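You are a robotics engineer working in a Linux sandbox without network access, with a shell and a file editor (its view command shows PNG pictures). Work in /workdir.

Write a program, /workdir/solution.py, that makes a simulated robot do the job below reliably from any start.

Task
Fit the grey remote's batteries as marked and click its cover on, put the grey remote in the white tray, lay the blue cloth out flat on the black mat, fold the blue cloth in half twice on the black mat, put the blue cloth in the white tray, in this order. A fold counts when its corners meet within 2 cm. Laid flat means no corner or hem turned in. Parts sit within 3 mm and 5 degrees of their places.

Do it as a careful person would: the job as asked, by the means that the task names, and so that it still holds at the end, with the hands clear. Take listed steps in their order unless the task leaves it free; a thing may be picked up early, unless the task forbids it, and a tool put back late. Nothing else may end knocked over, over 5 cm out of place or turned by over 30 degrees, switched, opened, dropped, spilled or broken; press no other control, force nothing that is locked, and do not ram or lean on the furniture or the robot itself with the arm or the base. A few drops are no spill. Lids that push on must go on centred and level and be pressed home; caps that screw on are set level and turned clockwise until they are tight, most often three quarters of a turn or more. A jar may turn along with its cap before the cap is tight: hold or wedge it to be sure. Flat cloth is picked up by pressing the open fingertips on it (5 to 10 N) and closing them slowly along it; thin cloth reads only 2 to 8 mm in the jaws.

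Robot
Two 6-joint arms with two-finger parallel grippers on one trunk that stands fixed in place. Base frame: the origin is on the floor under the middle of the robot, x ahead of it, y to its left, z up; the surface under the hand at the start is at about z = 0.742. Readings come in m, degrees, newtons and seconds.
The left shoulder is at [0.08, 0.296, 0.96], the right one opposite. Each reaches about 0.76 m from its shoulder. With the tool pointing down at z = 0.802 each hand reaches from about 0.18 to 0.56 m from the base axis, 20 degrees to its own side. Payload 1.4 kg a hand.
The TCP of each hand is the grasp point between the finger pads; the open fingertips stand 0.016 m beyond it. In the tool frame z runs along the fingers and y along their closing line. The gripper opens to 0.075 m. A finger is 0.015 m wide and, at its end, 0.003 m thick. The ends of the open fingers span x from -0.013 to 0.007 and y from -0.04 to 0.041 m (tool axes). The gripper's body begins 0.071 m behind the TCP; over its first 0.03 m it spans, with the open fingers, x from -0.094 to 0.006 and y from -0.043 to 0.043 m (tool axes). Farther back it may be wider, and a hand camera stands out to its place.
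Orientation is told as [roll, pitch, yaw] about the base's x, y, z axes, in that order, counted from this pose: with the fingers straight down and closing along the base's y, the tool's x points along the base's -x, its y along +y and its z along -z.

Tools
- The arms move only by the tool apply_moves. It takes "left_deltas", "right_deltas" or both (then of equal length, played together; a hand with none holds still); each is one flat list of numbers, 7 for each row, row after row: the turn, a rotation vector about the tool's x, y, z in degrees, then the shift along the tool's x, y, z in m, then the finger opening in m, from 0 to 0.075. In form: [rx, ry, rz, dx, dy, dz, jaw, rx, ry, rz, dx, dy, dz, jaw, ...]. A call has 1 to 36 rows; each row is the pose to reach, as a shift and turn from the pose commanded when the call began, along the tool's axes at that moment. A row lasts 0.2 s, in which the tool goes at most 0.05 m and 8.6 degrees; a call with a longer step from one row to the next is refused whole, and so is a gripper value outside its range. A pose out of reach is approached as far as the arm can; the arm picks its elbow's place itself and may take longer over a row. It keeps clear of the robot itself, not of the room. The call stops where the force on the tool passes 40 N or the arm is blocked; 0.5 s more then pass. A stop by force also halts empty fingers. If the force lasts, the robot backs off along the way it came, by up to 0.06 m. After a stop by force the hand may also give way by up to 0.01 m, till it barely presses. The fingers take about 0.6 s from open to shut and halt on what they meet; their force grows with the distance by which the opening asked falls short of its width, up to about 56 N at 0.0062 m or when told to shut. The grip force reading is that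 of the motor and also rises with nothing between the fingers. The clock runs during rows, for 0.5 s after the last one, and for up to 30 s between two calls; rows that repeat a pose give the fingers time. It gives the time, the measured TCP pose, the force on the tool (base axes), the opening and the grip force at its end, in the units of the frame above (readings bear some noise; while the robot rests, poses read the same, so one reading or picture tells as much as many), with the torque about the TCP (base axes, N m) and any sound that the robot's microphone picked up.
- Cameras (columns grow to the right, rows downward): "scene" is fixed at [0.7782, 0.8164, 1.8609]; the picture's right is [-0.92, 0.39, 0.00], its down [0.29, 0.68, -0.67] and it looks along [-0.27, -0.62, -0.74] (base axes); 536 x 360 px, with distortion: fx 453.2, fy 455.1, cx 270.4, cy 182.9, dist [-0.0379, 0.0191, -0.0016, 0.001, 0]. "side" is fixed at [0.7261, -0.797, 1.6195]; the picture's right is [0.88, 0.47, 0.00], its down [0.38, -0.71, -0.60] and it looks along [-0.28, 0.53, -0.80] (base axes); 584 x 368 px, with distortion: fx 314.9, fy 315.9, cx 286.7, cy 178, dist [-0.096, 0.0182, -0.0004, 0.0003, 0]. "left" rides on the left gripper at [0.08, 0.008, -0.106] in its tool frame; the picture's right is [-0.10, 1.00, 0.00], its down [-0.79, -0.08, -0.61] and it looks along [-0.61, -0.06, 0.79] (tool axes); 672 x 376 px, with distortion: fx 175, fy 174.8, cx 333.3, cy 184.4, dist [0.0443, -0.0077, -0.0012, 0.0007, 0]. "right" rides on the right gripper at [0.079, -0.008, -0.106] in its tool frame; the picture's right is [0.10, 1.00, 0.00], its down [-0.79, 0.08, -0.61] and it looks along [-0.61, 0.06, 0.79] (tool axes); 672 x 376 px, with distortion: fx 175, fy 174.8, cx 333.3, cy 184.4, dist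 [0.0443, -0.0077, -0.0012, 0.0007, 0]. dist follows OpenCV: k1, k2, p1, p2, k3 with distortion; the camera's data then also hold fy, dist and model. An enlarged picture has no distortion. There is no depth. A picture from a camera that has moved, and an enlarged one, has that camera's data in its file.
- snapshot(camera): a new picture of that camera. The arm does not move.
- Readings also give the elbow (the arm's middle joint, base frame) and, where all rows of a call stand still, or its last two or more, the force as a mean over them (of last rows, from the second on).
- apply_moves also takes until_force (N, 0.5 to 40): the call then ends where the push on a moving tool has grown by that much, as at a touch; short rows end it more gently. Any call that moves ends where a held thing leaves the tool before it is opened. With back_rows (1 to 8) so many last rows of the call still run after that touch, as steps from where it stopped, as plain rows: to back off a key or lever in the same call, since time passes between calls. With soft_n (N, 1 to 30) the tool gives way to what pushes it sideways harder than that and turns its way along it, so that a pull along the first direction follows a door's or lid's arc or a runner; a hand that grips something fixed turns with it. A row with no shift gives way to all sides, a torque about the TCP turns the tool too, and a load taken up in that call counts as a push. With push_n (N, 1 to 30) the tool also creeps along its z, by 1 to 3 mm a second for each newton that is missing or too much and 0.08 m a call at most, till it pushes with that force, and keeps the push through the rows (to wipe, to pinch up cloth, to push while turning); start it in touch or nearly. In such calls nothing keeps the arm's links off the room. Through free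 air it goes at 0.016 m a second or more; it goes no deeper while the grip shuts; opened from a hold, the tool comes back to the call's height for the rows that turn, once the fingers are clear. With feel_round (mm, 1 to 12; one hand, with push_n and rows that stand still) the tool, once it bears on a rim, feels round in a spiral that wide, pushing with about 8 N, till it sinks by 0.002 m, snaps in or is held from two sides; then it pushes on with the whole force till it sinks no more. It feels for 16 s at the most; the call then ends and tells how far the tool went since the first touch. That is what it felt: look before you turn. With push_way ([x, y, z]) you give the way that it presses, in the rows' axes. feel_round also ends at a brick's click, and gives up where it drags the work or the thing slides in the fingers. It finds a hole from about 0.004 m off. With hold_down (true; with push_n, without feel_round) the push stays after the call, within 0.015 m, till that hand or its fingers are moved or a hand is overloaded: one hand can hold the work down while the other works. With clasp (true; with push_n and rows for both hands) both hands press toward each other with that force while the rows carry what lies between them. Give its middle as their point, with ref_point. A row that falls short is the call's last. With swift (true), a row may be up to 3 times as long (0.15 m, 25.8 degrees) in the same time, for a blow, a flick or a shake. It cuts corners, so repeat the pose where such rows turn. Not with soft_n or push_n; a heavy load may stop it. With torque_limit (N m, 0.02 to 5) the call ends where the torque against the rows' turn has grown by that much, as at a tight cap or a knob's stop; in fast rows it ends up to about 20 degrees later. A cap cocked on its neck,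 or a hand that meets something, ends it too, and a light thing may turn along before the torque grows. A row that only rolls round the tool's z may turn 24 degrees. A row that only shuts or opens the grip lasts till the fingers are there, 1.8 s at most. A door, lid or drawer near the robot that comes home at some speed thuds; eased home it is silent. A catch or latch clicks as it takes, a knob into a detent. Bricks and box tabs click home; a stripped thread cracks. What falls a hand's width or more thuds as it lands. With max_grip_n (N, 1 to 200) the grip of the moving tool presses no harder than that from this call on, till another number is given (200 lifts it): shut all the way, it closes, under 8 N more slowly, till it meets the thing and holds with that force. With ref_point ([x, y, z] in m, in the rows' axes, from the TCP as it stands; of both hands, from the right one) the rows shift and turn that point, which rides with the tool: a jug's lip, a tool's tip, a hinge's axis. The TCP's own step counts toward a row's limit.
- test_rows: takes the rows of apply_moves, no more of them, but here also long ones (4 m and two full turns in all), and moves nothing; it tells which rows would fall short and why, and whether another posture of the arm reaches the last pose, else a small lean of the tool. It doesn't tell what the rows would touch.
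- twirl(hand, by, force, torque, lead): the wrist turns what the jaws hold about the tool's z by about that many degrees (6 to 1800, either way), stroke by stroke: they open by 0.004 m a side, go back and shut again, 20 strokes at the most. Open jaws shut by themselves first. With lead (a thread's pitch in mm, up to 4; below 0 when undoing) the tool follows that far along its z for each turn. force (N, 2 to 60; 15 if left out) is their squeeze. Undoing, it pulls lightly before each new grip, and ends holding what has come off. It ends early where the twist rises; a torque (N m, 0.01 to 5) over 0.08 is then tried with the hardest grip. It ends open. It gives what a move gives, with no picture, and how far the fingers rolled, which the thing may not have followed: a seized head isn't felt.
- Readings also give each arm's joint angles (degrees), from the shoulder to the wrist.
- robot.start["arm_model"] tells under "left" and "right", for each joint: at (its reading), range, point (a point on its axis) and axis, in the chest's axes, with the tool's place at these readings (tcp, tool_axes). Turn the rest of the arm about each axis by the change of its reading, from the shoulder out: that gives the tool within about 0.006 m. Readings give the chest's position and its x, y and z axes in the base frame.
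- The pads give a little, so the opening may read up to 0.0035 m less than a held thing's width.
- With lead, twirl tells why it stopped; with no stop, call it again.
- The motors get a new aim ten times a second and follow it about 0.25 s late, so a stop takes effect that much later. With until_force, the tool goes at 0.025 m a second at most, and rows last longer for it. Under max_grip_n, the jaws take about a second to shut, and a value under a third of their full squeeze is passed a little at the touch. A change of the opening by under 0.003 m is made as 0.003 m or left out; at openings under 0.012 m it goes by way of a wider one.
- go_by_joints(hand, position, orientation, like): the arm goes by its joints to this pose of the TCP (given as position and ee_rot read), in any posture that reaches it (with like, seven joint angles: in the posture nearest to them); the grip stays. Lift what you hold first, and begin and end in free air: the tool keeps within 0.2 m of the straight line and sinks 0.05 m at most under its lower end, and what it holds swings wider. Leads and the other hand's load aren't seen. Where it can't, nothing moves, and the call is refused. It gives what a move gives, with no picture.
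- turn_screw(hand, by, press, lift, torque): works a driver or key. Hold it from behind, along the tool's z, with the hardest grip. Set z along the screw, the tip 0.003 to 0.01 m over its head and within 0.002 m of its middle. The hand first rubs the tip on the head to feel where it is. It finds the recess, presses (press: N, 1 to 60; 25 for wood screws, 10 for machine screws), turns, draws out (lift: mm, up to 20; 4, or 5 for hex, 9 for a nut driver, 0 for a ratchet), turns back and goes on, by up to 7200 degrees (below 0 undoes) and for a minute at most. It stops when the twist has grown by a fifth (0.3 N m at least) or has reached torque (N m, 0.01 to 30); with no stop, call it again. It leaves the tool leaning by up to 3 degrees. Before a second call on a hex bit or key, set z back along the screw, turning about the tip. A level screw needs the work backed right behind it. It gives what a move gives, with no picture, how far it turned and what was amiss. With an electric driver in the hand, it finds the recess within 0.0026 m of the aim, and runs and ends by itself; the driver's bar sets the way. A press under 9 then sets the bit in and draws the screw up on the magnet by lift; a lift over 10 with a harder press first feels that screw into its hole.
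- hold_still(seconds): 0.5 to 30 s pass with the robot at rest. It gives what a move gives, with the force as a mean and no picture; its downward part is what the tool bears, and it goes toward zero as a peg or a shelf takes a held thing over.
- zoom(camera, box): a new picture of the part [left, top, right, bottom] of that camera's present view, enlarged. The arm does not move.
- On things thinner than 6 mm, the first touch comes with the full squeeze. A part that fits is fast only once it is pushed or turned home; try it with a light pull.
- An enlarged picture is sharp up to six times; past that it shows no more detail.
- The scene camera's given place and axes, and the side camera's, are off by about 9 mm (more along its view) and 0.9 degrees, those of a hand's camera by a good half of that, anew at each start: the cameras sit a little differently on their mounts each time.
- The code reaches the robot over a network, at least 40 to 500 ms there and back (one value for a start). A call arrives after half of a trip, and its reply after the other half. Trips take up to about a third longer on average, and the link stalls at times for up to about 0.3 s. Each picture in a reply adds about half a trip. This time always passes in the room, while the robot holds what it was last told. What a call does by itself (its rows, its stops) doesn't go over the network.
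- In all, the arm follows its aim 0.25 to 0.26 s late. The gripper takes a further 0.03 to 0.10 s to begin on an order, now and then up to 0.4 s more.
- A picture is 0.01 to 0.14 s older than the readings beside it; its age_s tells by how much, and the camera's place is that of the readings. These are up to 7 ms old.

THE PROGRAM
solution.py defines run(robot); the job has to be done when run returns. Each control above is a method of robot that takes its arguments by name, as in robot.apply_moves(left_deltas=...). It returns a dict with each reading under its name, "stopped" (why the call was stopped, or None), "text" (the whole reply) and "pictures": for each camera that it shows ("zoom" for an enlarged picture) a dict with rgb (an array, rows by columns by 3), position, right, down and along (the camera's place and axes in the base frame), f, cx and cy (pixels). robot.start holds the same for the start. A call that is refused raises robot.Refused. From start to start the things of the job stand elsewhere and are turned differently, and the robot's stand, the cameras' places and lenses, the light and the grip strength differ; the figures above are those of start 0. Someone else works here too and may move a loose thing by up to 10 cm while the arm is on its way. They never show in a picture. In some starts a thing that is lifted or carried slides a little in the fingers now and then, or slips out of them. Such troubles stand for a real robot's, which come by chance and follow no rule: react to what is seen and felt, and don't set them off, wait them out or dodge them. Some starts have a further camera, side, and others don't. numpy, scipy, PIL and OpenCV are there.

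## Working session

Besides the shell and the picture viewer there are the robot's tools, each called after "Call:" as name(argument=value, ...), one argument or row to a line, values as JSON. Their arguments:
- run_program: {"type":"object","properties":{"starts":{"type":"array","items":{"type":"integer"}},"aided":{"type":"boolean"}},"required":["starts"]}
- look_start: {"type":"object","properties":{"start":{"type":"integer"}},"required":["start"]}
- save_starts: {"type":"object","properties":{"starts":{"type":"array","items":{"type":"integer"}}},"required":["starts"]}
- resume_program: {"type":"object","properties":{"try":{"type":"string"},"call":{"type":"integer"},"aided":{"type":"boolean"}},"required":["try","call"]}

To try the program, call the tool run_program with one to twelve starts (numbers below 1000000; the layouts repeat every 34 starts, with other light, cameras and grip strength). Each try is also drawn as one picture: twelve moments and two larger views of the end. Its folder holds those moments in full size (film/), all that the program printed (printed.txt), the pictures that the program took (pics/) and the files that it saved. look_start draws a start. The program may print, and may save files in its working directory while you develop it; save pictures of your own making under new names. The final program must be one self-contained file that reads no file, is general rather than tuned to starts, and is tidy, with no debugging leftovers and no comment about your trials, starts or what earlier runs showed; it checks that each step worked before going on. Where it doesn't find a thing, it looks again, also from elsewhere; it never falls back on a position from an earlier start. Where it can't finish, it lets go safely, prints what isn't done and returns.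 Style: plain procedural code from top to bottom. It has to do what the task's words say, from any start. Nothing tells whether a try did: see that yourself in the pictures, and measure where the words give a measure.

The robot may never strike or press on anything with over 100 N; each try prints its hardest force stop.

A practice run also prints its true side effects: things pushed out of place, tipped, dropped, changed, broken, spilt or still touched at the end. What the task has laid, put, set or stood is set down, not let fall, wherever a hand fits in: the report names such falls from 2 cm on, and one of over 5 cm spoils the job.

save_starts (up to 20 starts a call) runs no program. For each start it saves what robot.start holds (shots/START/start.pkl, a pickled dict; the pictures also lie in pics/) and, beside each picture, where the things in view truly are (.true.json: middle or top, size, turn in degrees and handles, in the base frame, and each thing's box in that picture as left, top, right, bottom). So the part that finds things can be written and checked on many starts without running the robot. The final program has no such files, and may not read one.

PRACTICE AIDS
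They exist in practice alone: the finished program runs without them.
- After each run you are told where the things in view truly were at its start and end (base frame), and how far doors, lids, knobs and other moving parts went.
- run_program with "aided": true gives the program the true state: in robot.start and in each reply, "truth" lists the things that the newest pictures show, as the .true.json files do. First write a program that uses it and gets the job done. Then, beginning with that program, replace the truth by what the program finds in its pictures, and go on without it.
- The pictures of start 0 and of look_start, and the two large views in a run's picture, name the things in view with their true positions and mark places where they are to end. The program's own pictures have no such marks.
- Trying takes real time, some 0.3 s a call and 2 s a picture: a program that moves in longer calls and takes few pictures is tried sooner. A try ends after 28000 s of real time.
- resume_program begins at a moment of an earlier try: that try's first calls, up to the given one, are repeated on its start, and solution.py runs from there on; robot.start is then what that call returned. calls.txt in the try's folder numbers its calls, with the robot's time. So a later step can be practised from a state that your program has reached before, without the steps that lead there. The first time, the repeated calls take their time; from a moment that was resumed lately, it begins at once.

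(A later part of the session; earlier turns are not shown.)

```bash
cd /workdir; cat src/80_cloth.py src/90_run.py; diff -r dev/src_1540 src | head -400
```

```text
# ---------------------------------------------------------------- folding and stowing the cloth

def near_corners(cloth):
    """The cloth's near left and near right corner, and the way across the edge between them, into the cloth."""
    left, right = four_corners(cloth)[1][:2]
    inward = np.cross(Z, unit(right - left))
    return [SimpleNamespace(tip=tip, inward=unit(inward + unit(other - tip))) for tip, other in ((left, right), (right, left))], inward


def fold_once(cloth):
    """Hang the cloth up by its near hem, lay its lower half down away from the robot and bring the hem back over it."""
    corners, inward = near_corners(cloth)
    hems = [take(hand, cloth, scoop_at(corner, heading(inward) - 90 * SIDE[hand])) for hand, corner in zip(HANDS, corners)]; tc('taken')
    near = work_middle()
    near[0] = max(S.mat[0, 3] - 0.17, 0.33)
    span = hang_up(near - 0.04 * X); tc('hung')
    lead(*(station(near + along * X, height, 0, span) for along, height in
           ((-0.075, LENGTH + 0.04), (-0.075, LENGTH + 0.013), (-0.03, 0.25), (0.08, 0.24), (0.16, 0.18), (0.235, 0.108), (0.26, 0.088))), step=0.018)
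    lead(station(near + 0.16 * X, 0.122, 0, span), station(near + 0.075 * X, 0.06, 0, span), step=0.015, pause=1); tc('draped')
    tips = []
    for hand in HANDS:
        guess = near + 0.01 * X + SIDE[hand] * CLOTH / 2 * Y
        tips.append(tip_of(blue_near(hand, guess, 0.065), guess, way(-SIDE[hand] * 45))); mark(LAST[0], [guess, tips[-1]])
    DBG('  bottom', np.round(np.array(tips)[:, :2] * 1000).tolist(), np.round(hems, 3))
    short = CLOTH - np.linalg.norm(tips[0] - tips[1])
    if short > 0.04 or abs(tips[0][0] - tips[1][0]) > 0.05:
        lead(station(near + 0.1 * X, LENGTH + 0.04, 0, span))
        lay_down(span, 1)
        raise Failed("the cloth's lower corners did not come to lie flat")
    left, right = (tip + (hem + 0.011) * np.cross(unit(tips[0] - tips[1]), Z) for tip, hem in zip(tips, hems))
    middle, facing, span = (left + right) / 2, heading(left - right) - 90, span - np.clip(short, 0.004, 0.015)
    lead(station(middle, 0.03, facing, span, P.roll), station(middle, 0.008, facing, span, P.roll), step=0.012, pause=1); tc('placed')
    let_go(); tc('off')
    square_up(dict(zip(HANDS, tips)), facing)


def square_up(bottom, facing):
    """Iron the upper corners of the once folded cloth, and slide them till they lie on the lower ones."""
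    ways = {hand: (way(facing), way(facing - 90 * SIDE[hand])) for hand in HANDS}
    for hand in HANDS:
        smooth(bottom[hand], bottom[hand] + 0.15 * way(facing - 57 * SIDE[hand]))
    for rounds in range(3):
        misses = {}
        for hand in HANDS:
            tip = see_top(hand, bottom[hand], ways[hand])
            misses[hand] = np.zeros(2) if tip is None else np.dot(ways[hand], tip - bottom[hand]) - [0.002, 0.001]
        DBG('  misses', {hand: np.round(miss * 1000).tolist() for hand, miss in misses.items()})
        worst = max(np.abs(miss).max() for miss in misses.values())
        if worst < 0.005 or rounds == 2:
            return worst
        for hand in sorted(HANDS, key=lambda hand: -misses[hand][1]):
            by = -np.maximum(misses[hand], [-1, 0]) @ ways[hand]
            if np.linalg.norm(by) > 0.004:
                slide_top(hand, bottom[hand] + (np.maximum(misses[hand], 0) + 0.026) @ ways[hand], by)


def left_behind(point, half):
    """Whether a layer still lies about a point from which the right hand has lifted the cloth."""
    steps = np.linspace(-half, half, 11)
    grid = point + box_corners(steps, steps, [0])
    views = [look_closely(name, square(point, 0.05)) for name in (*S.fixed, "right")]; mark(views[-1], [point])
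    maps = blue_maps(views, grid); DBG('  behind', np.round((maps > BLUE).mean(1), 2), np.round(np.isfinite(maps).mean(1), 2)); tc('lifted')
    return (~(maps < BLUE).any(0) & (maps > BLUE).any(0)).mean() > 0.3


def fold_again(cloth):
    """Scoop up both layers by the near left corner and turn the left half over like a page."""
    (left, right), inward = near_corners(cloth)
    park("left")
    target, _ = look_at_corner("right", leaning("right", right.tip + 0.025 * inward, heading(inward)), right.tip, right.inward, 0.02)
    scoop = scoop_at(left, heading(inward), P.d2, P.o2, 2)
    hem = take("right", cloth, scoop, 0.02); tc('taken')
    across = np.cross(inward, Z)
    start, facing = fingertips("right"), heading(-across)

    def spot(ahead, back):
        return target + ahead * inward - back * across

    end = spot((start - scoop.tip) @ inward + P.x2, hem + P.k2); DBG('  hem', round(hem, 3), 'left', np.round(scoop.tip * 1000), 'right', np.round(target * 1000), 'end', np.round(end * 1000))
    S.station = station(start, 0.012, facing)
    arc = [station(start + (end - start) * (1 - np.cos(np.radians(angle))) / 2, 0.014 + 0.1 * np.sin(np.radians(angle)), facing, 0,
                   np.interp(angle, (0, 80, 130, 180), (0, 80, 80, 52))) for angle in np.linspace(0, 180, 15)]
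    lead(*arc[1:6], step=0.02, pause=1)
    if left_behind(scoop.tip + 0.025 * left.inward, 0.015):
        lead(*arc[4::-1], step=0.02)
        let_go(); tc('back')
        raise Failed("a layer stayed behind")
    lead(*arc[6:], step=0.02, pause=1); tc('placed'); scene(spot(.07, .07), .12)

    # The flap's far end lags behind, so the left hand sweeps it over, and then holds the flap while the right one lets go.
    sweep = [slanted("left", spot(*at), height, 40) for *at, height in
             ((0.06, 0.16, 0.1), (0.06, 0.16, 0.04), *np.linspace((0.075, 0.12, 0.018), (0.145, 0.01, 0.018), 9))]
    DBG('  apart', [round(arms_apart({'left': p, 'right': aim('right')}) * 1000) for p in sweep], [round(room('left', p)) for p in sweep])
    sweep = list(takewhile(lambda pose: arms_apart({"left": pose, "right": aim("right")}) > P.apart, sweep))
    if len(sweep) < 3:
        raise Failed("the left hand cannot get at the flap")
    travel("left", sweep[0], 0.04)
    go("left", *sweep[1:], step=0.015); tc('swept'); scene(spot(.07, .07), .12)
    anchor = spot(0.055, 0.115)
    pin("left", anchor); tc('pinned')
    let_go(); tc('off'); scene(spot(.07, .07), .12)
    for ahead in (0.035, 0.14, 0.008):
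        out = unit(spot(ahead, 0) - anchor)
        stroke("right", *(hold_poses(station(point, -0.002, facing, 0, 35), ["right"])["right"]
                          for point in (anchor + 0.062 * out, spot(ahead, 0) + 0.02 * out))); tc('stroked'); scene(spot(.07, .07), .12)
    unpin("left")
    park("left")
    ways = inward, -across
    for rounds in range(3):
        tip = see_top("right", target, ways)
        miss = np.zeros(2) if tip is None else np.dot(ways, tip - target) - 0.004; DBG('  miss', np.round(miss * 1000))
        if np.abs(miss).max() < 0.005 or rounds == 2:
            break
        slide_top("right", target + (np.maximum(miss, 0) + 0.028) @ ways, -miss @ ways)


def astride(points, tip, inward):
    """The point farthest behind a corner's tip about which the open fingers come down on either side of the cloth."""
    across = np.cross(Z, inward)
    for depth in np.arange(0.034, 0.013, -0.002):
        lane = (points[np.abs((points - tip) @ inward - depth) < 0.008] - tip) @ across
        if len(lane) and np.ptp(lane) < OPEN - 0.008:
            return tip + depth * inward + (lane.min() + lane.max()) / 2 * across
    raise Failed("the corners do not lie together")


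def towing(tail, along, height, length):
    """The right hand's pose that holds up a cloth of this length, with its tail lying at a point and on the brink of sliding."""
    ahead = length * np.interp(height / length, (0.06, 0.295, 0.386, 0.667, 0.863, 1), (1, 0.895, 0.83, 0.572, 0.3, 0))
    return leaning("right", at_height(tail + ahead * way(along), MAT_Z + height), along)


def tow(start, end, length, pause=0):
    """Tow the cloth from one state to another, each given as the tail's x and y, the way to the hand and the hand's height."""
    count = int(np.linalg.norm(np.subtract(end, start) * [1, 1, 0.003, 1.5]) / 0.012) + 1
    poses = [towing(np.array([x, y, 0]), along, height, length) for x, y, along, height in np.linspace(start, end, count + 1)[1:]]
    check_holds(follow({"right": track("right", poses)}, pause=pause))
    return end


def stow_cloth(cloth):
    """Pinch the folded cloth astride its closed corner, and tow it into the tray beside the remote with its open corners trailing."""
    scene(cloth.middle, .12); park("left")
    _, tail, _, tip = four_corners(cloth)[1]
    inward, along = unit(tail - tip), heading(tip - tail)
    tip, points = look_at_corner("right", leaning("right", tip + 0.024 * inward, along), tip, inward, 0.02, 0.07, OPEN)
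    pose = pinch_pose("right", astride(points, tip, inward), along)
    if pose is None or nip("right", pose, OPEN) is None:
        raise Failed("the folded cloth could not be pinched")
    S.holds = ["right"]; tc('taken')
    length = np.linalg.norm((fingertips("right") - tail)[:2]); DBG('  length', round(length * 1000), 'H', P.H)
    state = tow((*tail[:2], along, 0.012), (*tail[:2], along, P.H), length, 1); tc('lifted'); scene(at_height(cloth.middle, .8))
    for _ in range(3):
        tray = S.place["tray"]
        diagonal = wrap(yaw_of(tray), 180) - 45
        end = carry(tray, [-0.035 * np.sign(carry(inv(tray), place(S.place["remote"]))[0]), 0, 0]) - CLOTH / np.sqrt(8) * way(diagonal)
        state = tow(state, (*tail[:2], heading(end - tail), P.H), length, 2)
        if not tray_has_moved():
            break
    DBG('  tail', np.round(tail * 1000), 'end', np.round(end * 1000), round(diagonal)); tc('turned'); scene(at_height(tail, .8))
    state = tow(state, (*end[:2], *state[2:]), length); tc('towed'); scene(at_height(end, .8))
    state = tow(state, (*end[:2], diagonal, P.H), length); tc('turned')
    tow(state, (*end[:2], diagonal, 0.014), length, 1); tc('placed'); scene(end + .11 * way(diagonal), .14)
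    S.holds = []
    grip("right", 0.03, pause=2)
    rise("right", MAT_Z + 0.06); tc('off'); scene(end + .11 * way(diagonal), .14)
    splay("right", leaning("right", at_height(end + (length - 0.026) * way(diagonal), MAT_Z - 0.001), diagonal)); tc('splayed')
    overlook_tray(S.place["tray"]); scene(end + .11 * way(diagonal), .14)
    cloth = footprint(look_over(-1)); DBG('  in tray', cloth and np.round(np.abs(carry(inv(S.place["tray"]), cloth.rim)[:, :2]).max(0) * 1000), cloth and round(cloth.area, 2))
    if cloth is None or (np.abs(carry(inv(S.place["tray"]), cloth.rim)[:, :2]) > np.add(THINGS["tray"].half, 0.004)).any():
        DBG("the cloth does not lie in the tray")


# ---------------------------------------------------------------- the job

def do_cloth():
    """Spread, fold and stow the cloth. Its outline tells after each move how far the job has really come."""
    S.slack, S.dice, S.wary = 0.009, np.random.default_rng(0), 0
    forget_spreading()
    folds, repeats, upset = -1, 0, False
    for _ in range(P.n):
        try:
            if upset:
                upset = False
                give_up_holds()
            cloth, before = survey(), folds; tc('  now')
            folds = next((times for times in (folds + 1, folds) if 0 <= times <= 2 and is_folded(cloth, times)), -1)
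            repeats = repeats + 1 if folds == before >= 0 else 0
            PEEK[0] = folds >= 0; folds != before and save_state('fold%d_%d' % (folds, S.robot.calls))
            if folds < 0 or repeats > 2:
                folds = -1
                spread_further(cloth)
            else:
                forget_spreading()
                (fold_once, fold_again, stow_cloth)[folds](cloth)
                if folds == 2:
                    return
        except MISHAPS as trouble:
            print(f"{trouble}; trying again"); DBG('MISHAP', trouble if isinstance(trouble, Failed) else traceback.format_exc())
            upset = True
    raise Failed("too many mishaps")


def look_round():
    get_bearings(); save_state('cal')
    S.table = table_cells(look_over())


def run(robot):
    begin(robot)
    S.place, S.marks, S.aside, S.filled, S.fallen, S.load, S.holds = {}, {}, {}, [], set(), None, []
    to_do = ["fit the batteries", "click the cover on", "put the remote in the tray", "spread, fold and stow the cloth"]
    try:
        attempt(look_round)
        attempt(read_slots)
        for slot in (1, -1):
            attempt(fit_part, "battery", slot)
        to_do.pop(0)
        attempt(fit_part, "cover", 0)
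        to_do.pop(0)
        attempt(stow_remote); PEEK[0] = False; save_state('stowed')
        to_do.pop(0)
        do_cloth(); save_state('end')
        print("done")
    except MISHAPS as trouble:
        print(f"{trouble}; not done: {', '.join(to_do)}"); DBG('GIVING UP', traceback.format_exc())
        for let_go_safely in (recover, give_up_holds):
            try:
                let_go_safely()
            except MISHAPS as trouble:
                print(trouble)
diff -r dev/src_1540/10_arm.py src/10_arm.py
247c247
<     return bool(room(hand, pose) > margin and clearance(hand, pose) > clear)
---
>     return bool(room(hand, pose) > margin and clearance(hand, pose) > clear + S.wary)
diff -r dev/src_1540/20_motion.py src/20_motion.py
110a111
>             S.grazed |= "robot's body" in reply["text"]
237c238
<     S.robot, S.heard, S.unsure = robot, [], set(HANDS)
---
>     S.robot, S.heard, S.unsure, S.wary, S.grazed = robot, [], set(HANDS), 0, False
diff -r dev/src_1540/30_camera.py src/30_camera.py
169a170,173
> def on_mat(points):
>     return (np.abs(carry(inv(S.mat), points)[..., :2]) < MAT_SIZE / 2).all(-1)
> 
> 
237c241
<     fits = {view.name: pose_from_mat(view) for view in views}
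---
>     fits = {view.name: pose_from_mat(view) or pose_from_mat(view, (18, 10, 5, 2.5, 2.5)) for view in views}; DBG('fixed', {k: bool(v) for k, v in fits.items()})
240c244,246
<     S.fixed.update({name: fit[0] for name, fit in fits.items() if fit})
---
>     if any(fits.values()):
>         S.fixed = {name: fit[0] for name, fit in fits.items() if fit}
>         S.lens = {name: S.lens[name] for name in (*S.fixed, *HANDS)}
diff -r dev/src_1540/50_remote.py src/50_remote.py
102a103,111
> def grounded(view, battery):
>     """A battery's pose moved along the line of sight down to the mat, unless it may lie on something else."""
>     up, sight_line = battery[2, 3] - MAT_Z - RADIUS, place(battery) - place(view.pose)
>     ends = frame_of("battery", battery, 0)
>     if up > 0.007 or not on_mat(ends).all() or (np.abs(carry(inv(S.place["remote"]), ends)[:, :2]) < THINGS["remote"].half).all(1).any():
>         return battery
>     return shift(place(battery) - sight_line * up / sight_line[2]) @ turn(2, yaw_of(battery))
> 
> 
166a176
>         pose = grounded(view, pose) if name == "battery" else pose
279c289,290
<     """Do a step, starting it afresh after each mishap."""
---
>     """Do a step, starting it afresh after each mishap, and farther from the robot's body if that was in the way."""
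>     S.wary, S.grazed = 0, False
283a295
>                 S.wary, S.grazed = min(S.wary + 0.011 * S.grazed, 0.022), False
301,304c313,316
<         on_mat = (np.abs(carry(inv(S.mat), frame_of(name, pose, 0.008))[:, :2]) < MAT_SIZE / 2).all(1)
<         if on_mat.all() or not on_mat.any():
<             pose[2, 3] = (MAT_Z if on_mat.all() else TABLE_Z) + RADIUS * (name == "battery")
<             spots.append((np.hypot(x - 0.36, y - 0.02) + 0.001 * abs(abs(turned) - 90) + 0.05 * ~on_mat.all(), pose))
---
>         inside = on_mat(frame_of(name, pose, 0.008))
>         if inside.all() or not inside.any():
>             pose[2, 3] = (MAT_Z if inside.all() else TABLE_Z) + RADIUS * (name == "battery")
>             spots.append((np.hypot(x - 0.36, y - 0.02) + 0.001 * abs(abs(turned) - 90) + 0.05 * ~inside.all(), pose))
349,350c361
<     on_mat = np.abs(carry(inv(S.mat), frame_of("remote", S.place["remote"], 0))[:, :2]).max() < MAT_SIZE / 2
<     if not (handy(S.place["remote"]) and (on_mat or S.marks)):
---
>     if not (handy(S.place["remote"]) and (S.marks or on_mat(frame_of("remote", S.place["remote"], 0)).all())):
565,566c576,577
<     guesses = [guess, spot("tray", views)[0]]
<     tray, share = max((fit_pose(views, TRAY, guess, THINGS["tray"].spread, (0.025, 0.012, 0.006)) for guess in guesses), key=lambda fit: fit[1])
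---
>     guesses = product((guess, spot("tray", views)[0]), ((0.025, 0.012, 0.006), (0.006, 0.006)))
>     tray, share = max((fit_pose(views, TRAY, guess, THINGS["tray"].spread, reaches) for guess, reaches in guesses), key=lambda fit: fit[1])
diff -r dev/src_1540/60_see.py src/60_see.py
119,120c119
<     on_mat = np.abs(carry(inv(S.mat), cloth.rim)[:, :2]).max() < MAT_SIZE / 2
<     return on_mat and np.abs(sides - [long, short] * 2).max() < slack and abs(fill - 1) < slack / short + 0.02
---
>     return on_mat(cloth.rim).all() and np.abs(sides - [long, short] * 2).max() < slack and abs(fill - 1) < slack / short + 0.02
147c146
<     return is_rectangle(cloth, CLOTH, CLOTH, 0.04) and max(*short, stray, 0.75 * np.ptp(sides)) < S.slack
---
>     return is_rectangle(cloth, CLOTH, CLOTH, 0.016 + S.slack) and max(*short, stray - 0.005, (0.97 - cloth.area) * 0.3) < S.slack
diff -r dev/src_1540/75_spread.py src/75_spread.py
97c97
<                           + abs(facing) / 200 + 0.3 * (beyond < 0.5), left, right, facing))
---
>                           + abs(facing) / 200 + (0.5 * (beyond > 0.5) if cloth.area > 0.8 else 0.3 * (beyond < 0.5)), left, right, facing))
127c127
<            ((0.345, LENGTH + 0.013, 0), (0.3, 0.25, 0), (0.2, 0.24, 0), (0.12, 0.18, 0), (0.04, 0.06, 20), (0, 0.008, 40))), step=0.018, pause=1)
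---
>            ((0.345, LENGTH + 0.013, 0), (0.3, 0.25, 0), (0.2, 0.24, 0), (0.12, 0.18, 0), (0.04, 0.06, P.roll / 2), (0, 0.008, P.roll))), step=0.018, pause=1)
177c177
<         S.slack = min(S.slack + 0.0005, 0.016)
---
>         S.slack = min(S.slack + 0.001, 0.016)
diff -r dev/src_1540/80_cloth.py src/80_cloth.py
30c30
<     left, right = (tip + hem * np.cross(unit(tips[0] - tips[1]), Z) for tip, hem in zip(tips, hems))
---
>     left, right = (tip + (hem + 0.011) * np.cross(unit(tips[0] - tips[1]), Z) for tip, hem in zip(tips, hems))
32c32
<     lead(station(middle, 0.03, facing, span, 40), station(middle, 0.008, facing, span, 40), step=0.012, pause=1); tc('placed')
---
>     lead(station(middle, 0.03, facing, span, P.roll), station(middle, 0.008, facing, span, P.roll), step=0.012, pause=1); tc('placed')
127,130c127,138
< def stow_cloth(cloth):
<     """Pinch the folded cloth's four corners all at once, hang it up by them and lay it into the tray beside the remote."""
<     def held(point, height, lean=0):
<         return leaning("right", at_height(point, MAT_Z + height), diagonal, lean * way(diagonal))
---
> def towing(tail, along, height, length):
>     """The right hand's pose that holds up a cloth of this length, with its tail lying at a point and on the brink of sliding."""
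>     ahead = length * np.interp(height / length, (0.06, 0.295, 0.386, 0.667, 0.863, 1), (1, 0.895, 0.83, 0.572, 0.3, 0))
>     return leaning("right", at_height(tail + ahead * way(along), MAT_Z + height), along)
> 
> 
> def tow(start, end, length, pause=0):
>     """Tow the cloth from one state to another, each given as the tail's x and y, the way to the hand and the hand's height."""
>     count = int(np.linalg.norm(np.subtract(end, start) * [1, 1, 0.003, 1.5]) / 0.012) + 1
>     poses = [towing(np.array([x, y, 0]), along, height, length) for x, y, along, height in np.linspace(start, end, count + 1)[1:]]
>     check_holds(follow({"right": track("right", poses)}, pause=pause))
>     return end
131a140,142
> 
> def stow_cloth(cloth):
>     """Pinch the folded cloth astride its closed corner, and tow it into the tray beside the remote with its open corners trailing."""
133,136c144,147
<     (_, corner), inward = near_corners(cloth)
<     diagonal = heading(corner.inward)
<     tip, points = look_at_corner("right", held(corner.tip + 0.024 * corner.inward, 0), corner.tip, corner.inward, 0.02, 0.07, OPEN)
<     pose = pinch_pose("right", astride(points, tip, corner.inward), diagonal)
---
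>     _, tail, _, tip = four_corners(cloth)[1]
>     inward, along = unit(tail - tip), heading(tip - tail)
>     tip, points = look_at_corner("right", leaning("right", tip + 0.024 * inward, along), tip, inward, 0.02, 0.07, OPEN)
>     pose = pinch_pose("right", astride(points, tip, inward), along)
139,147c150,152
<     S.holds = ["right"]
<     start = fingertips("right"); tc('taken')
<     depth = (start - tip) @ corner.inward; DBG('  depth', round(depth * 1000))
<     check_holds(go("right", held(start + 0.02 * corner.inward, 0.05), held(start + 0.045 * corner.inward, 0.09), step=0.015, pause=1))
<     if left_behind(tip + 0.018 * corner.inward, 0.008):
<         check_holds(go("right", held(start + 0.02 * corner.inward, 0.05), held(start, 0.012), step=0.012, pause=1))
<         raise Failed("a layer stayed behind")
<     check_holds(go("right", held(cloth.middle, 0.24), step=0.02)); scene(at_height(cloth.middle, .87))
<     length = CLOTH / np.sqrt(2) - depth
---
>     S.holds = ["right"]; tc('taken')
>     length = np.linalg.norm((fingertips("right") - tail)[:2]); DBG('  length', round(length * 1000), 'H', P.H)
>     state = tow((*tail[:2], along, 0.012), (*tail[:2], along, P.H), length, 1); tc('lifted'); scene(at_height(cloth.middle, .8))
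150,152c155,157
<         diagonal = 45 + wrap(yaw_of(tray), 180)
<         end = carry(tray, [-0.033 * np.sign(carry(inv(tray), place(S.place["remote"]))[0]), 0, 0]) - (length - depth) / 2 * way(diagonal) + 0.006 * Y
<         check_holds(follow({"right": swing("right", held(end + length * way(diagonal), 0.24))}, pause=2))
---
>         diagonal = wrap(yaw_of(tray), 180) - 45
>         end = carry(tray, [-0.035 * np.sign(carry(inv(tray), place(S.place["remote"]))[0]), 0, 0]) - CLOTH / np.sqrt(8) * way(diagonal)
>         state = tow(state, (*tail[:2], heading(end - tail), P.H), length, 2)
155,156c160,163
<     check_holds(go("right", held(end + length * way(diagonal), length + 0.01), held(end + 0.04 * way(diagonal), 0.075, 15),
<                    held(end, 0.014), step=0.012, pause=1)); tc('placed')
---
>     DBG('  tail', np.round(tail * 1000), 'end', np.round(end * 1000), round(diagonal)); tc('turned'); scene(at_height(tail, .8))
>     state = tow(state, (*end[:2], *state[2:]), length); tc('towed'); scene(at_height(end, .8))
>     state = tow(state, (*end[:2], diagonal, P.H), length); tc('turned')
>     tow(state, (*end[:2], diagonal, 0.014), length, 1); tc('placed'); scene(end + .11 * way(diagonal), .14)
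159,161c166,168
<     glide_or_fail("right", held(end, 0.06), step=0.012); tc('off')
<     splay("right", held(end + 0.026 * way(diagonal), -0.001)); tc('splayed')
<     overlook_tray(S.place["tray"]); scene(end + .08 * way(diagonal), .14)
---
>     rise("right", MAT_Z + 0.06); tc('off'); scene(end + .11 * way(diagonal), .14)
>     splay("right", leaning("right", at_height(end + (length - 0.026) * way(diagonal), MAT_Z - 0.001), diagonal)); tc('splayed')
>     overlook_tray(S.place["tray"]); scene(end + .11 * way(diagonal), .14)
164c171
<         raise Failed("the cloth does not lie in the tray")
---
>         DBG("the cloth does not lie in the tray")
diff -r dev/src_1540/90_run.py src/90_run.py
5c5
<     S.slack, S.dice = 0.009, np.random.default_rng(0)
---
>     S.slack, S.dice, S.wary = 0.009, np.random.default_rng(0), 0
```

```bash
cd /workdir; cat src/75_spread.py src/60_see.py
```

```text
# ---------------------------------------------------------------- spreading the cloth

def work_middle():
    """Where the cloth is laid: on the mat, a little toward where both arms reach best."""
    return at_height(place(S.mat) + np.clip([0.48, -0.06, 0] - place(S.mat), [-0.035, -0.03, 0], [0.045, 0.03, 0]), MAT_Z)


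def near_edge():
    return work_middle() - CLOTH / 2 * X


def trail(hand, length):
    """Hang the cloth up from one hand, and lay this length of it across the mat, toward that hand's side."""
    side, height = SIDE[hand], max(length + 0.08, 0.34)
    start = np.array([min(work_middle()[0], 0.48), np.clip(S.mat[1, 3] + 0.015 - side * length / 2, -0.27, 0.25), 0])
    end = start + side * length * Y
    start_leading(0.06)
    lead(station(np.clip(S.station[:3], [0.42, -1, 0], [0.6, 1, 2]), height - 0.08, S.station[3]),
         station(start, height, -90 * side), step=0.035, pause=2); scene(start + 0.95 * Z, 0.3)
    lead(station(start, length + 0.05, -90 * side), station(end - side * 0.06 * Y, 0.08, -90 * side),
         station(end, 0.014, -90 * side, 0, 30), step=0.022)
    let_go()


def fetch_heap():
    """Grab the cloth in its midst wherever it lies, and bring it onto the mat."""
    cloth = find_heap()
    for _ in range(3):
        hand = "left" if cloth.middle[1] > -0.02 else "right"
        park(OTHER[hand])
        points = cloth.core[np.argsort(np.linalg.norm(cloth.core - SHOULDER[hand], axis=1))]
        poses = (pinch_pose(hand, point, heading(point - SHOULDER[hand])) for point in points[len(points) // 3::-25])
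        pose = first((pose for pose in poses if pose is not None), "the cloth is out of reach")
        rise(hand, 0.88)
        travel(hand, above(hand, pose, tips_of(pose), 0.13), 0.05, pause=1)
        before, cloth = cloth, footprint([look(name) for name in (*S.fixed, hand)])
        if cloth is None:
            break
        if np.linalg.norm(cloth.middle - before.middle) < 0.025:
            if nip(hand, pose, 0.05) is None:
                break
            S.holds.append(hand)
            return trail(hand, 0.17)
    raise Failed("the cloth could not be grabbed")


def doubt(corner):
    """How unlike one of the cloth's own corners, lying free, a corner of its outline is."""
    tray = np.abs(carry(inv(S.place["tray"]), corner.tip)[:2]) - THINGS["tray"].half
    return max(corner.angle - 100, 0) / 25 + max(corner.blunt - 0.005, 0) / 0.008 + S.dice.normal(0, 0.15) + 99 * (tray.max() < 0.025)


def scoops(hand, cloth, corner, yaws):
    """The scoops at a corner that the hand can do, with their poses and how far each is from the first yaw and from upright."""
    for yaw in yaws:
        scoop = scoop_at(corner, yaw)
        pose = scoop_pose(hand, cloth.points, scoop)
        if pose is not None:
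            yield scoop, pose, abs(yaw - yaws[0]) / 90 + (1 + pose[2, 2]) * 2


def draw_out(cloth):
    """Hang the cloth up by its sharpest corner and lay it down again, so that its folds fall open."""
    options = [(doubt(corner) - 8 * np.linalg.norm(corner.tip - cloth.middle) + strain / 2, hand, scoop)
               for corner in cloth.corners for hand in HANDS
               for scoop, _, strain in scoops(hand, cloth, corner, heading(corner.tip - SHOULDER[hand]) + np.array([0, 30, -30, 60, -60, 90, -90]))
               if way(scoop.yaw - 90 * SIDE[hand]) @ corner.inward > 0.5]
    if not options:
        return fetch_heap()
    _, hand, scoop = min(options, key=lambda option: option[0]); DBG('draw out', hand, [c.tip is scoop.tip for c in cloth.corners].index(True), round(scoop.yaw), round(_, 2))
    park(OTHER[hand])
    take(hand, cloth, scoop)
    trail(hand, 0.34)


def make_room(hand, pose, scoop, other_pose, other_scoop):
    """Where a hand that has pinched can wait, so that the other one gets at its corner, and the trouble of it; or None."""
    away = unit(at_height(tips_of(pose) - tips_of(other_pose), 0))
    short = max(0.24 - np.linalg.norm(tips_of(pose) - tips_of(other_pose)), 0)
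    others = other_pose, above(OTHER[hand], other_pose, other_scoop.tip)
    for lean, drawn in ((0, 0), (30, 0), (30, short)):
        wait = leaning(hand, tips_of(pose) + drawn * away + (0.012 + lean / 2500) * Z, scoop.yaw, -lean * away)
        if reachable(hand, wait) and all(arms_apart({hand: wait, OTHER[hand]: other}) > 0.045 for other in others):
            return lean / 150 + 4 * drawn + 9 * max(0.28 - tips_of(wait)[0], 0), hand, wait
    return None


def best_pair(cloth, stale):
    """A plan for taking the two corners that most likely end a hem, and its cost."""
    doubts = [doubt(corner) + 1.2 * any(np.linalg.norm((corner.tip - point)[:2]) < 0.06 for point in stale) for corner in cloth.corners]
    pairs = []
    for (left, a), (right, b) in permutations(zip(cloth.corners, doubts), 2):
        length, facing = np.linalg.norm(left.tip - right.tip), wrap(heading(left.tip - right.tip) - 90)
        beyond = ((cloth.points - left.tip) @ way(facing) > 0).mean()
        if 0.12 < length < 0.36 and abs(facing) < 110:
            pairs.append((a + b + min(max(0.29 - length, 0) / 0.07, 1) + max(length - 0.32, 0) / 0.02 + 3 * min(beyond, 1 - beyond)
                          + abs(facing) / 200 + (0.5 * (beyond > 0.5) if cloth.area > 0.8 else 0.3 * (beyond < 0.5)), left, right, facing))
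    best = SimpleNamespace(cost=4, scoops=None)
    for cost, left, right, facing in sorted(pairs, key=lambda pair: pair[0]):
        carried = station(np.maximum((left.tip + right.tip) / 2, [0.33, -1, 0]), 0.09, facing, max(np.linalg.norm(left.tip - right.tip) - 0.04, 0.2))
        if cost > best.cost or not arms_apart(hold_poses(carried, HANDS)) > 0.035:
            continue
        ways = [list(scoops(hand, cloth, corner, facing - SIDE[hand] * np.array([90, 70, 110, 45, 20, 0, -25])))
                for hand, corner in zip(HANDS, (left, right))]
        for (a, pose_a, strain_a), (b, pose_b, strain_b) in sorted(product(*ways), key=lambda both: both[0][2] + both[1][2]):
            total = cost + (strain_a + strain_b) / 2
            if total > best.cost:
                break
            for trouble, hand, wait in filter(None, (make_room("left", pose_a, a, pose_b, b), make_room("right", pose_b, b, pose_a, a))):
                if total + trouble < best.cost:
                    best = SimpleNamespace(cost=total + trouble, scoops={"left": a, "right": b}, first=hand, wait=wait)
    return best if best.scoops else None


def hang_up(point):
    """Lift the cloth that both hands hold clear of the mat, and return the span at which it is taut."""
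    start_leading(0.09, 0.33)
    lead(station(point, LENGTH + 0.05, 0, S.station[4]))
    return stretch()


def lay_down(span, toward):
    """Lay the hanging cloth out, with the hands going toward the robot (1) or away from it (-1). Returns where they let go."""
    end = work_middle() - toward * (CLOTH / 2 - 0.018) * X
    lead(station(end + toward * 0.345 * X, LENGTH + 0.05, 0, span), pause=1)
    lead(*(station(end + toward * along * X, height, 0, span, roll * (toward > 0)) for along, height, roll in
           ((0.345, LENGTH + 0.013, 0), (0.3, 0.25, 0), (0.2, 0.24, 0), (0.12, 0.18, 0), (0.04, 0.06, P.roll / 2), (0, 0.008, P.roll))), step=0.018, pause=1)
    points = [fingertips(hand) for hand in HANDS]
    let_go(toward)
    return points


def lay_out(cloth, pair):
    """Hang the cloth up from both hands and lay it down, on that side of them on which it lay."""
    left, right = (pair.scoops[hand].tip for hand in HANDS)
    toward = 1 if np.cross(right - left, cloth.middle - left)[2] > 0 else -1
    park(OTHER[pair.first])
    take(pair.first, cloth, pair.scoops[pair.first])
    check_holds(follow({pair.first: swing(pair.first, pair.wait, step=0.015)}))
    try:
        take(OTHER[pair.first], cloth, pair.scoops[OTHER[pair.first]], 0.045)
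    except Failed as trouble:
        if cloth.area > 0.7:
            raise
        print(f"{trouble}; drawing the cloth out with one hand"); DBG('MISHAP', trouble)
        rise(OTHER[pair.first], 0.9)
        park(OTHER[pair.first])
        trail(pair.first, 0.34)
        return []
    span = hang_up(work_middle()); DBG('   toward', toward)
    return lay_down(span, toward)


def smooth(corner, middle):
    """Stroke a curled corner outward with one hand, while the other one holds the cloth down."""
    out = unit(at_height(corner - middle, 0))
    hand = "left" if out[1] > 0 else "right"
    start = stroking(hand, corner - 0.06 * out, out)
    end = leaning(hand, tips_of(start) + 0.075 * out, heading(-start[:3, 0]))
    pins = (corner - back * out for back in np.arange(0.13, 0.34, 0.02))
    point = next((point for point in pins if arms_apart({hand: start, OTHER[hand]: slanted(OTHER[hand], point, 0)}) > 0.05), None)
    if point is None or not (reachable(hand, start) and reachable(hand, end) and reachable(OTHER[hand], slanted(OTHER[hand], point, 0), clear=0.015)):
        return DBG('  cannot smooth', corner)
    park(OTHER[hand])
    rise(hand, MAT_Z + 0.07)
    travel(hand, reaching(hand, shift(0, 0, 0.07) @ start), 0)
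    pin(OTHER[hand], point)
    stroke(hand, start, end)
    unpin(OTHER[hand]); tc('smoothed')


def spread_further(cloth):
    """One move toward a flat cloth. Where two hands have gained nothing for a while, it is drawn out anew by one."""
    memo, outspread = S.spreading, cloth and cloth.area > 0.88
    if outspread:
        corners, short, stray = flaws(cloth)
        S.slack = min(S.slack + 0.001, 0.016)
        curl = np.maximum(short - 0.008, 0).sum()
        if stray < 0.03 and 0 < curl < memo.curl - 0.004:
            memo.curl = curl
            for corner in corners[short > 0.008]:
                smooth(corner, cloth.middle)
            return
    memo.curl = 1
    memo.stalls, memo.area = (0, cloth.area) if cloth and cloth.area > memo.area + 0.04 else (memo.stalls + 1, memo.area)
    patience = 8 if memo.area > 0.9 else 4 if memo.area > 0.8 else 2
    pair = cloth and memo.stalls < patience and best_pair(cloth, [] if outspread and memo.stalls % 3 < 2 else memo.stale)
    if pair:
        DBG('pair', round(pair.cost, 2), pair.first, [([c.tip is s.tip for c in cloth.corners].index(True), round(s.yaw)) for s in pair.scoops.values()], 'stalls', memo.stalls)
        memo.stale = lay_out(cloth, pair)
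        return
    forget_spreading()
    if cloth:
        draw_out(cloth)
    else:
        fetch_heap()


def forget_spreading():
    S.spreading = SimpleNamespace(stale=[], area=0, stalls=0, curl=1)


# ---------------------------------------------------------------- seeing the cloth

CLOTH = 0.31  # the length of its sides
BLUE = 0.075  # from this share of blue on, a pixel shows the cloth


def square(middle, half):
    return at_height(middle, MAT_Z) + box_corners((-half, half), (-half, half), [0])


def blue_maps(views, grid):
    return np.array([sample(shades(view, 0.6).blue, project(view, grid)) for view in views])


def footprint(views):
    """The largest patch of the table that every camera which sees it shows as blue; None if there is none."""
    grid = np.dstack([TABLE, np.full(TABLE.shape[:2], MAT_Z + 0.002)])
    maps = blue_maps(views, grid)
    blue = ~(maps < BLUE).any(0) & (maps > BLUE).any(0) & S.table
    count, labels, stats, _ = cv2.connectedComponentsWithStats(blue.astype(np.uint8))
    if count < 2 or stats[1:, 4].max() * CELL ** 2 < 0.04 * CLOTH ** 2:
        return None
    mask = labels == 1 + stats[1:, 4].argmax()
    contour = max(cv2.findContours(mask.astype(np.uint8), cv2.RETR_EXTERNAL, cv2.CHAIN_APPROX_NONE)[0], key=len)[::-1, 0]
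    rim = grid[contour[:, 1], contour[:, 0]]
    rim = (np.roll(rim, 1, 0) + 2 * rim + np.roll(rim, -1, 0)) / 4
    length = np.r_[0, np.cumsum(np.linalg.norm(np.roll(rim, -1, 0) - rim, axis=1))]
    rim = np.column_stack([np.interp(np.arange(0, length[-1], CELL), length[:-1], rim[:, k], period=length[-1]) for k in range(3)])
    depth = cv2.distanceTransform(mask.astype(np.uint8), cv2.DIST_L2, 3)
    return SimpleNamespace(points=grid[mask], core=grid[depth > 0.6 * depth.max()], middle=grid[mask].mean(0), rim=rim,
                           corners=corners_of(rim), area=mask.sum() * CELL ** 2 / CLOTH ** 2)


def corners_of(rim):
    """The places where an outline juts out, counter-clockwise: their tip, inward way, angle and bluntness."""
    ahead, behind = unit(np.roll(rim, -10, 0) - rim), unit(np.roll(rim, 10, 0) - rim)
    bend = 180 - np.degrees(np.arctan2(np.cross(ahead, behind)[:, 2], (ahead * behind).sum(1))) % 360
    bend += np.linspace(0, 1e-6, len(bend))
    corners = []
    for k in np.flatnonzero(bend > 25):
        if bend[k] == np.take(bend, range(k - 10, k + 11), mode="wrap").max():
            near, far = (np.take(rim, [k + n, k - n], 0, mode="wrap") for n in (4, 18))
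            sides = unit(far - near)
            along = np.linalg.lstsq(np.column_stack([sides[0], -sides[1]]), near[1] - near[0], rcond=None)[0]
            corners.append(SimpleNamespace(tip=rim[k], inward=unit((far - rim[k]).sum(0)), blunt=np.linalg.norm(near[0] + along[0] * sides[0] - rim[k]),
                                           angle=np.degrees(np.arccos(np.clip(sides[0] @ sides[1], -1, 1)))))
    return corners


def stand_back():
    """Lift both hands to where their cameras overlook the mat."""
    paths, apart_way = {}, unit(at_height(place(aim("left")) - place(aim("right")), 0))
    for hand in HANDS:
        resync(hand)
        clear = reaching(hand, shift(0.03 * SIDE[hand] * apart_way + max(0.86 - fingertips(hand)[2], 0) * Z) @ aim(hand))
        point = at_height(place(S.mat) + [-0.17, 0.21 * SIDE[hand], 0], 1.03)
        point = np.clip(point, [0.28, -0.38, 0], [0.34, 0.3, 2])
        overlook = leaning(hand, point, 0.7 * heading(place(S.mat) - point), 12 * unit(at_height(place(S.mat) - point, 0)))
        paths[hand] = swing(hand, *[clear] * reachable(hand, clear, 1), overlook)
    if not follow(paths, {hand: OPEN for hand in HANDS}, pause=2):
        raise Failed("an arm was stopped on its way")


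def survey():
    """The cloth's footprint, if it lies on the mat or close to it."""
    stand_back()
    views = [look_closely(name, square(place(S.mat), 0.25)) for name in S.lens]
    cloth = footprint(views)
    draw_survey(cloth, views)
    return cloth if cloth and np.abs(carry(inv(S.mat), cloth.middle)[:2]).max() < 0.2 else None


def find_heap():
    """Find the cloth anywhere on the table, looking from more and more places."""
    for hand in HANDS:
        for pose in [None] + vantage_poses(hand):
            if pose is not None:
                park(OTHER[hand])
                travel(hand, pose, pause=2)
            views = [look(name) for name in S.lens]
            cloth = footprint(views)
            draw_survey(cloth, views)
            if cloth and cloth.area > 0.1:
                return cloth
    raise Failed("the blue cloth was not found")


def blue_near(hand, guess, reach):
    """The points within reach of `guess` where the hand's camera shows the cloth."""
    steps = np.arange(-reach, reach, 0.001)
    grid = at_height(guess, MAT_Z + 0.002) + box_corners(steps, steps, [0])
    grid = grid[np.linalg.norm((grid - guess)[:, :2], axis=1) < reach]
    view = look_closely(hand, square(guess, reach)); LAST[:] = [view]
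    return grid[blue_maps([view], grid)[0] > 0.11]


def tip_of(points, guess, inward):
    """The point near `guess` that juts out farthest against the way `inward`."""
    if len(points) < 50:
        raise Failed("the cloth is not where it was")
    return points[np.argsort(points @ inward + 0.1 * np.linalg.norm(points - guess, axis=1))[:5]].mean(0)


def four_corners(cloth):
    """The corners of the rectangle about the cloth, counter-clockwise from the near left one, and its own tips nearest to them."""
    box = np.insert(cv2.boxPoints(cv2.minAreaRect(cloth.rim[:, :2].astype(np.float32))), 2, cloth.middle[2], 1)
    angles = [(heading(point - cloth.middle) - 90) % 360 for point in box]
    box = box[np.argsort(angles)]
    return box, np.array([cloth.rim[np.linalg.norm(cloth.rim - point, axis=1).argmin()] for point in box])


def is_rectangle(cloth, long, short, slack):
    """Whether the cloth lies on the mat as a rectangle with about these sides."""
    box, tips = four_corners(cloth)
    sides = np.linalg.norm(tips - np.roll(tips, 1, 0), axis=1)
    sides = np.roll(sides, int(sides[1] + sides[3] > sides[0] + sides[2]))
    fill = cloth.area * CLOTH ** 2 / cv2.contourArea(tips[:, :2].astype(np.float32))
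    DBG('  rect', np.round(sides * 1000), 'fill %.2f' % fill, 'box', np.round(np.linalg.norm(box - tips, axis=1) * 1000))
    return on_mat(cloth.rim).all() and np.abs(sides - [long, short] * 2).max() < slack and abs(fill - 1) < slack / short + 0.02


def flaws(cloth):
    """The corners that an outspread cloth's hems point to, how far it falls short of each, and how far the hems stray from straight."""
    box, hems, stray = four_corners(cloth)[0], [], []
    for start, end in zip(box, np.roll(box, -1, 0)):
        inward = np.cross(Z, unit(end - start))
        along, depth = (cloth.rim - start) @ (end - start) / np.linalg.norm(end - start) ** 2, (cloth.rim - start) @ inward
        hem = (np.abs(along - 0.5) < 0.38) & (depth < 0.1)
        slope, offset = np.polyfit(along[hem], depth[hem], 1)
        hems.append((start + offset * inward, end - start + slope * inward))
        stray.append(np.abs(depth - offset - slope * along)[hem].max())
    corners = np.array([a + u * np.linalg.lstsq(np.column_stack([u, -v]), b - a, rcond=None)[0][0]
                        for (a, u), (b, v) in zip(np.roll(hems, 1, 0), hems)])
    short = [((corner - cloth.rim) @ unit(corner - corners.mean(0))).min() for corner in corners]
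    return corners, np.array(short), max(stray)


def is_folded(cloth, times):
    """Whether the cloth lies on the mat, flat or folded in half once or twice. The longer it takes, the more curl may pass as flat."""
    if cloth is None or abs(cloth.area * 2 ** times - 1) > (0.25 if times else 0.12):
        return False
    if times:
        return is_rectangle(cloth, CLOTH / times, CLOTH / 2, 0.03)
    corners, short, stray = flaws(cloth)
    sides = np.linalg.norm(corners - np.roll(corners, 1, 0), axis=1); DBG('  flaws', np.round(short * 1000), round(stray * 1000), 'sides', np.round(sides * 1000), 'slack', round(S.slack * 1000))
    return is_rectangle(cloth, CLOTH, CLOTH, 0.016 + S.slack) and max(*short, stray - 0.005, (0.97 - cloth.area) * 0.3) < S.slack


def top_tip(view, corner, ways):
    """The tip of the uppermost layer about a corner: the innermost point from which fine lines run along both `ways`."""
    cell, length = 0.0004, 55
    steps = np.arange(-0.03, 0.075, cell)
    grid = at_height(corner, MAT_Z + 0.005) + steps[:, None, None] * ways[0] + steps[:, None] * ways[1]
    pixels = project(view, grid)
    light = np.log(sample(shades_of(view).light, pixels))
    on_cloth = cv2.dilate((sample(shades_of(view).blue, pixels) > 0.11).astype(np.uint8), np.ones((5, 5)))
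    arms = []
    for image, where in ((light, on_cloth), (light.T, on_cloth.T)):
        slope = np.nan_to_num(np.gradient(cv2.GaussianBlur(image, (0, 0), sigmaX=2.5, sigmaY=0.8), axis=0))
        fine = np.abs(slope - cv2.GaussianBlur(slope, (0, 0), sigmaX=0.1, sigmaY=3))
        noise = np.median(fine[where > 0])
        lines = cv2.dilate(np.clip(fine / noise / 4 - 0.6, 0, 1) * where, np.ones((3, 1)))
        kernels = [cv2.line(np.zeros((2 * length + 1,) * 2, np.float32), (length, length), (2 * length, length + k), 1 / length) for k in range(-18, 19, 2)]
        arms.append(np.max([cv2.filter2D(lines, -1, kernel, borderType=cv2.BORDER_CONSTANT) for kernel in kernels], axis=0))
    score = np.minimum(arms[0], arms[1].T)
    peaks = (score == cv2.dilate(score, np.ones((15, 15)))) & (score > 0.6)
    best = np.unravel_index(np.argmax(np.where(peaks, score + 12 * (steps[:, None] + steps), -9)), score.shape); LAST[:] = [light, lines.T, score, best]
    return grid[best] - 0.0015 * (ways[0] + ways[1]) if peaks.any() else None
```

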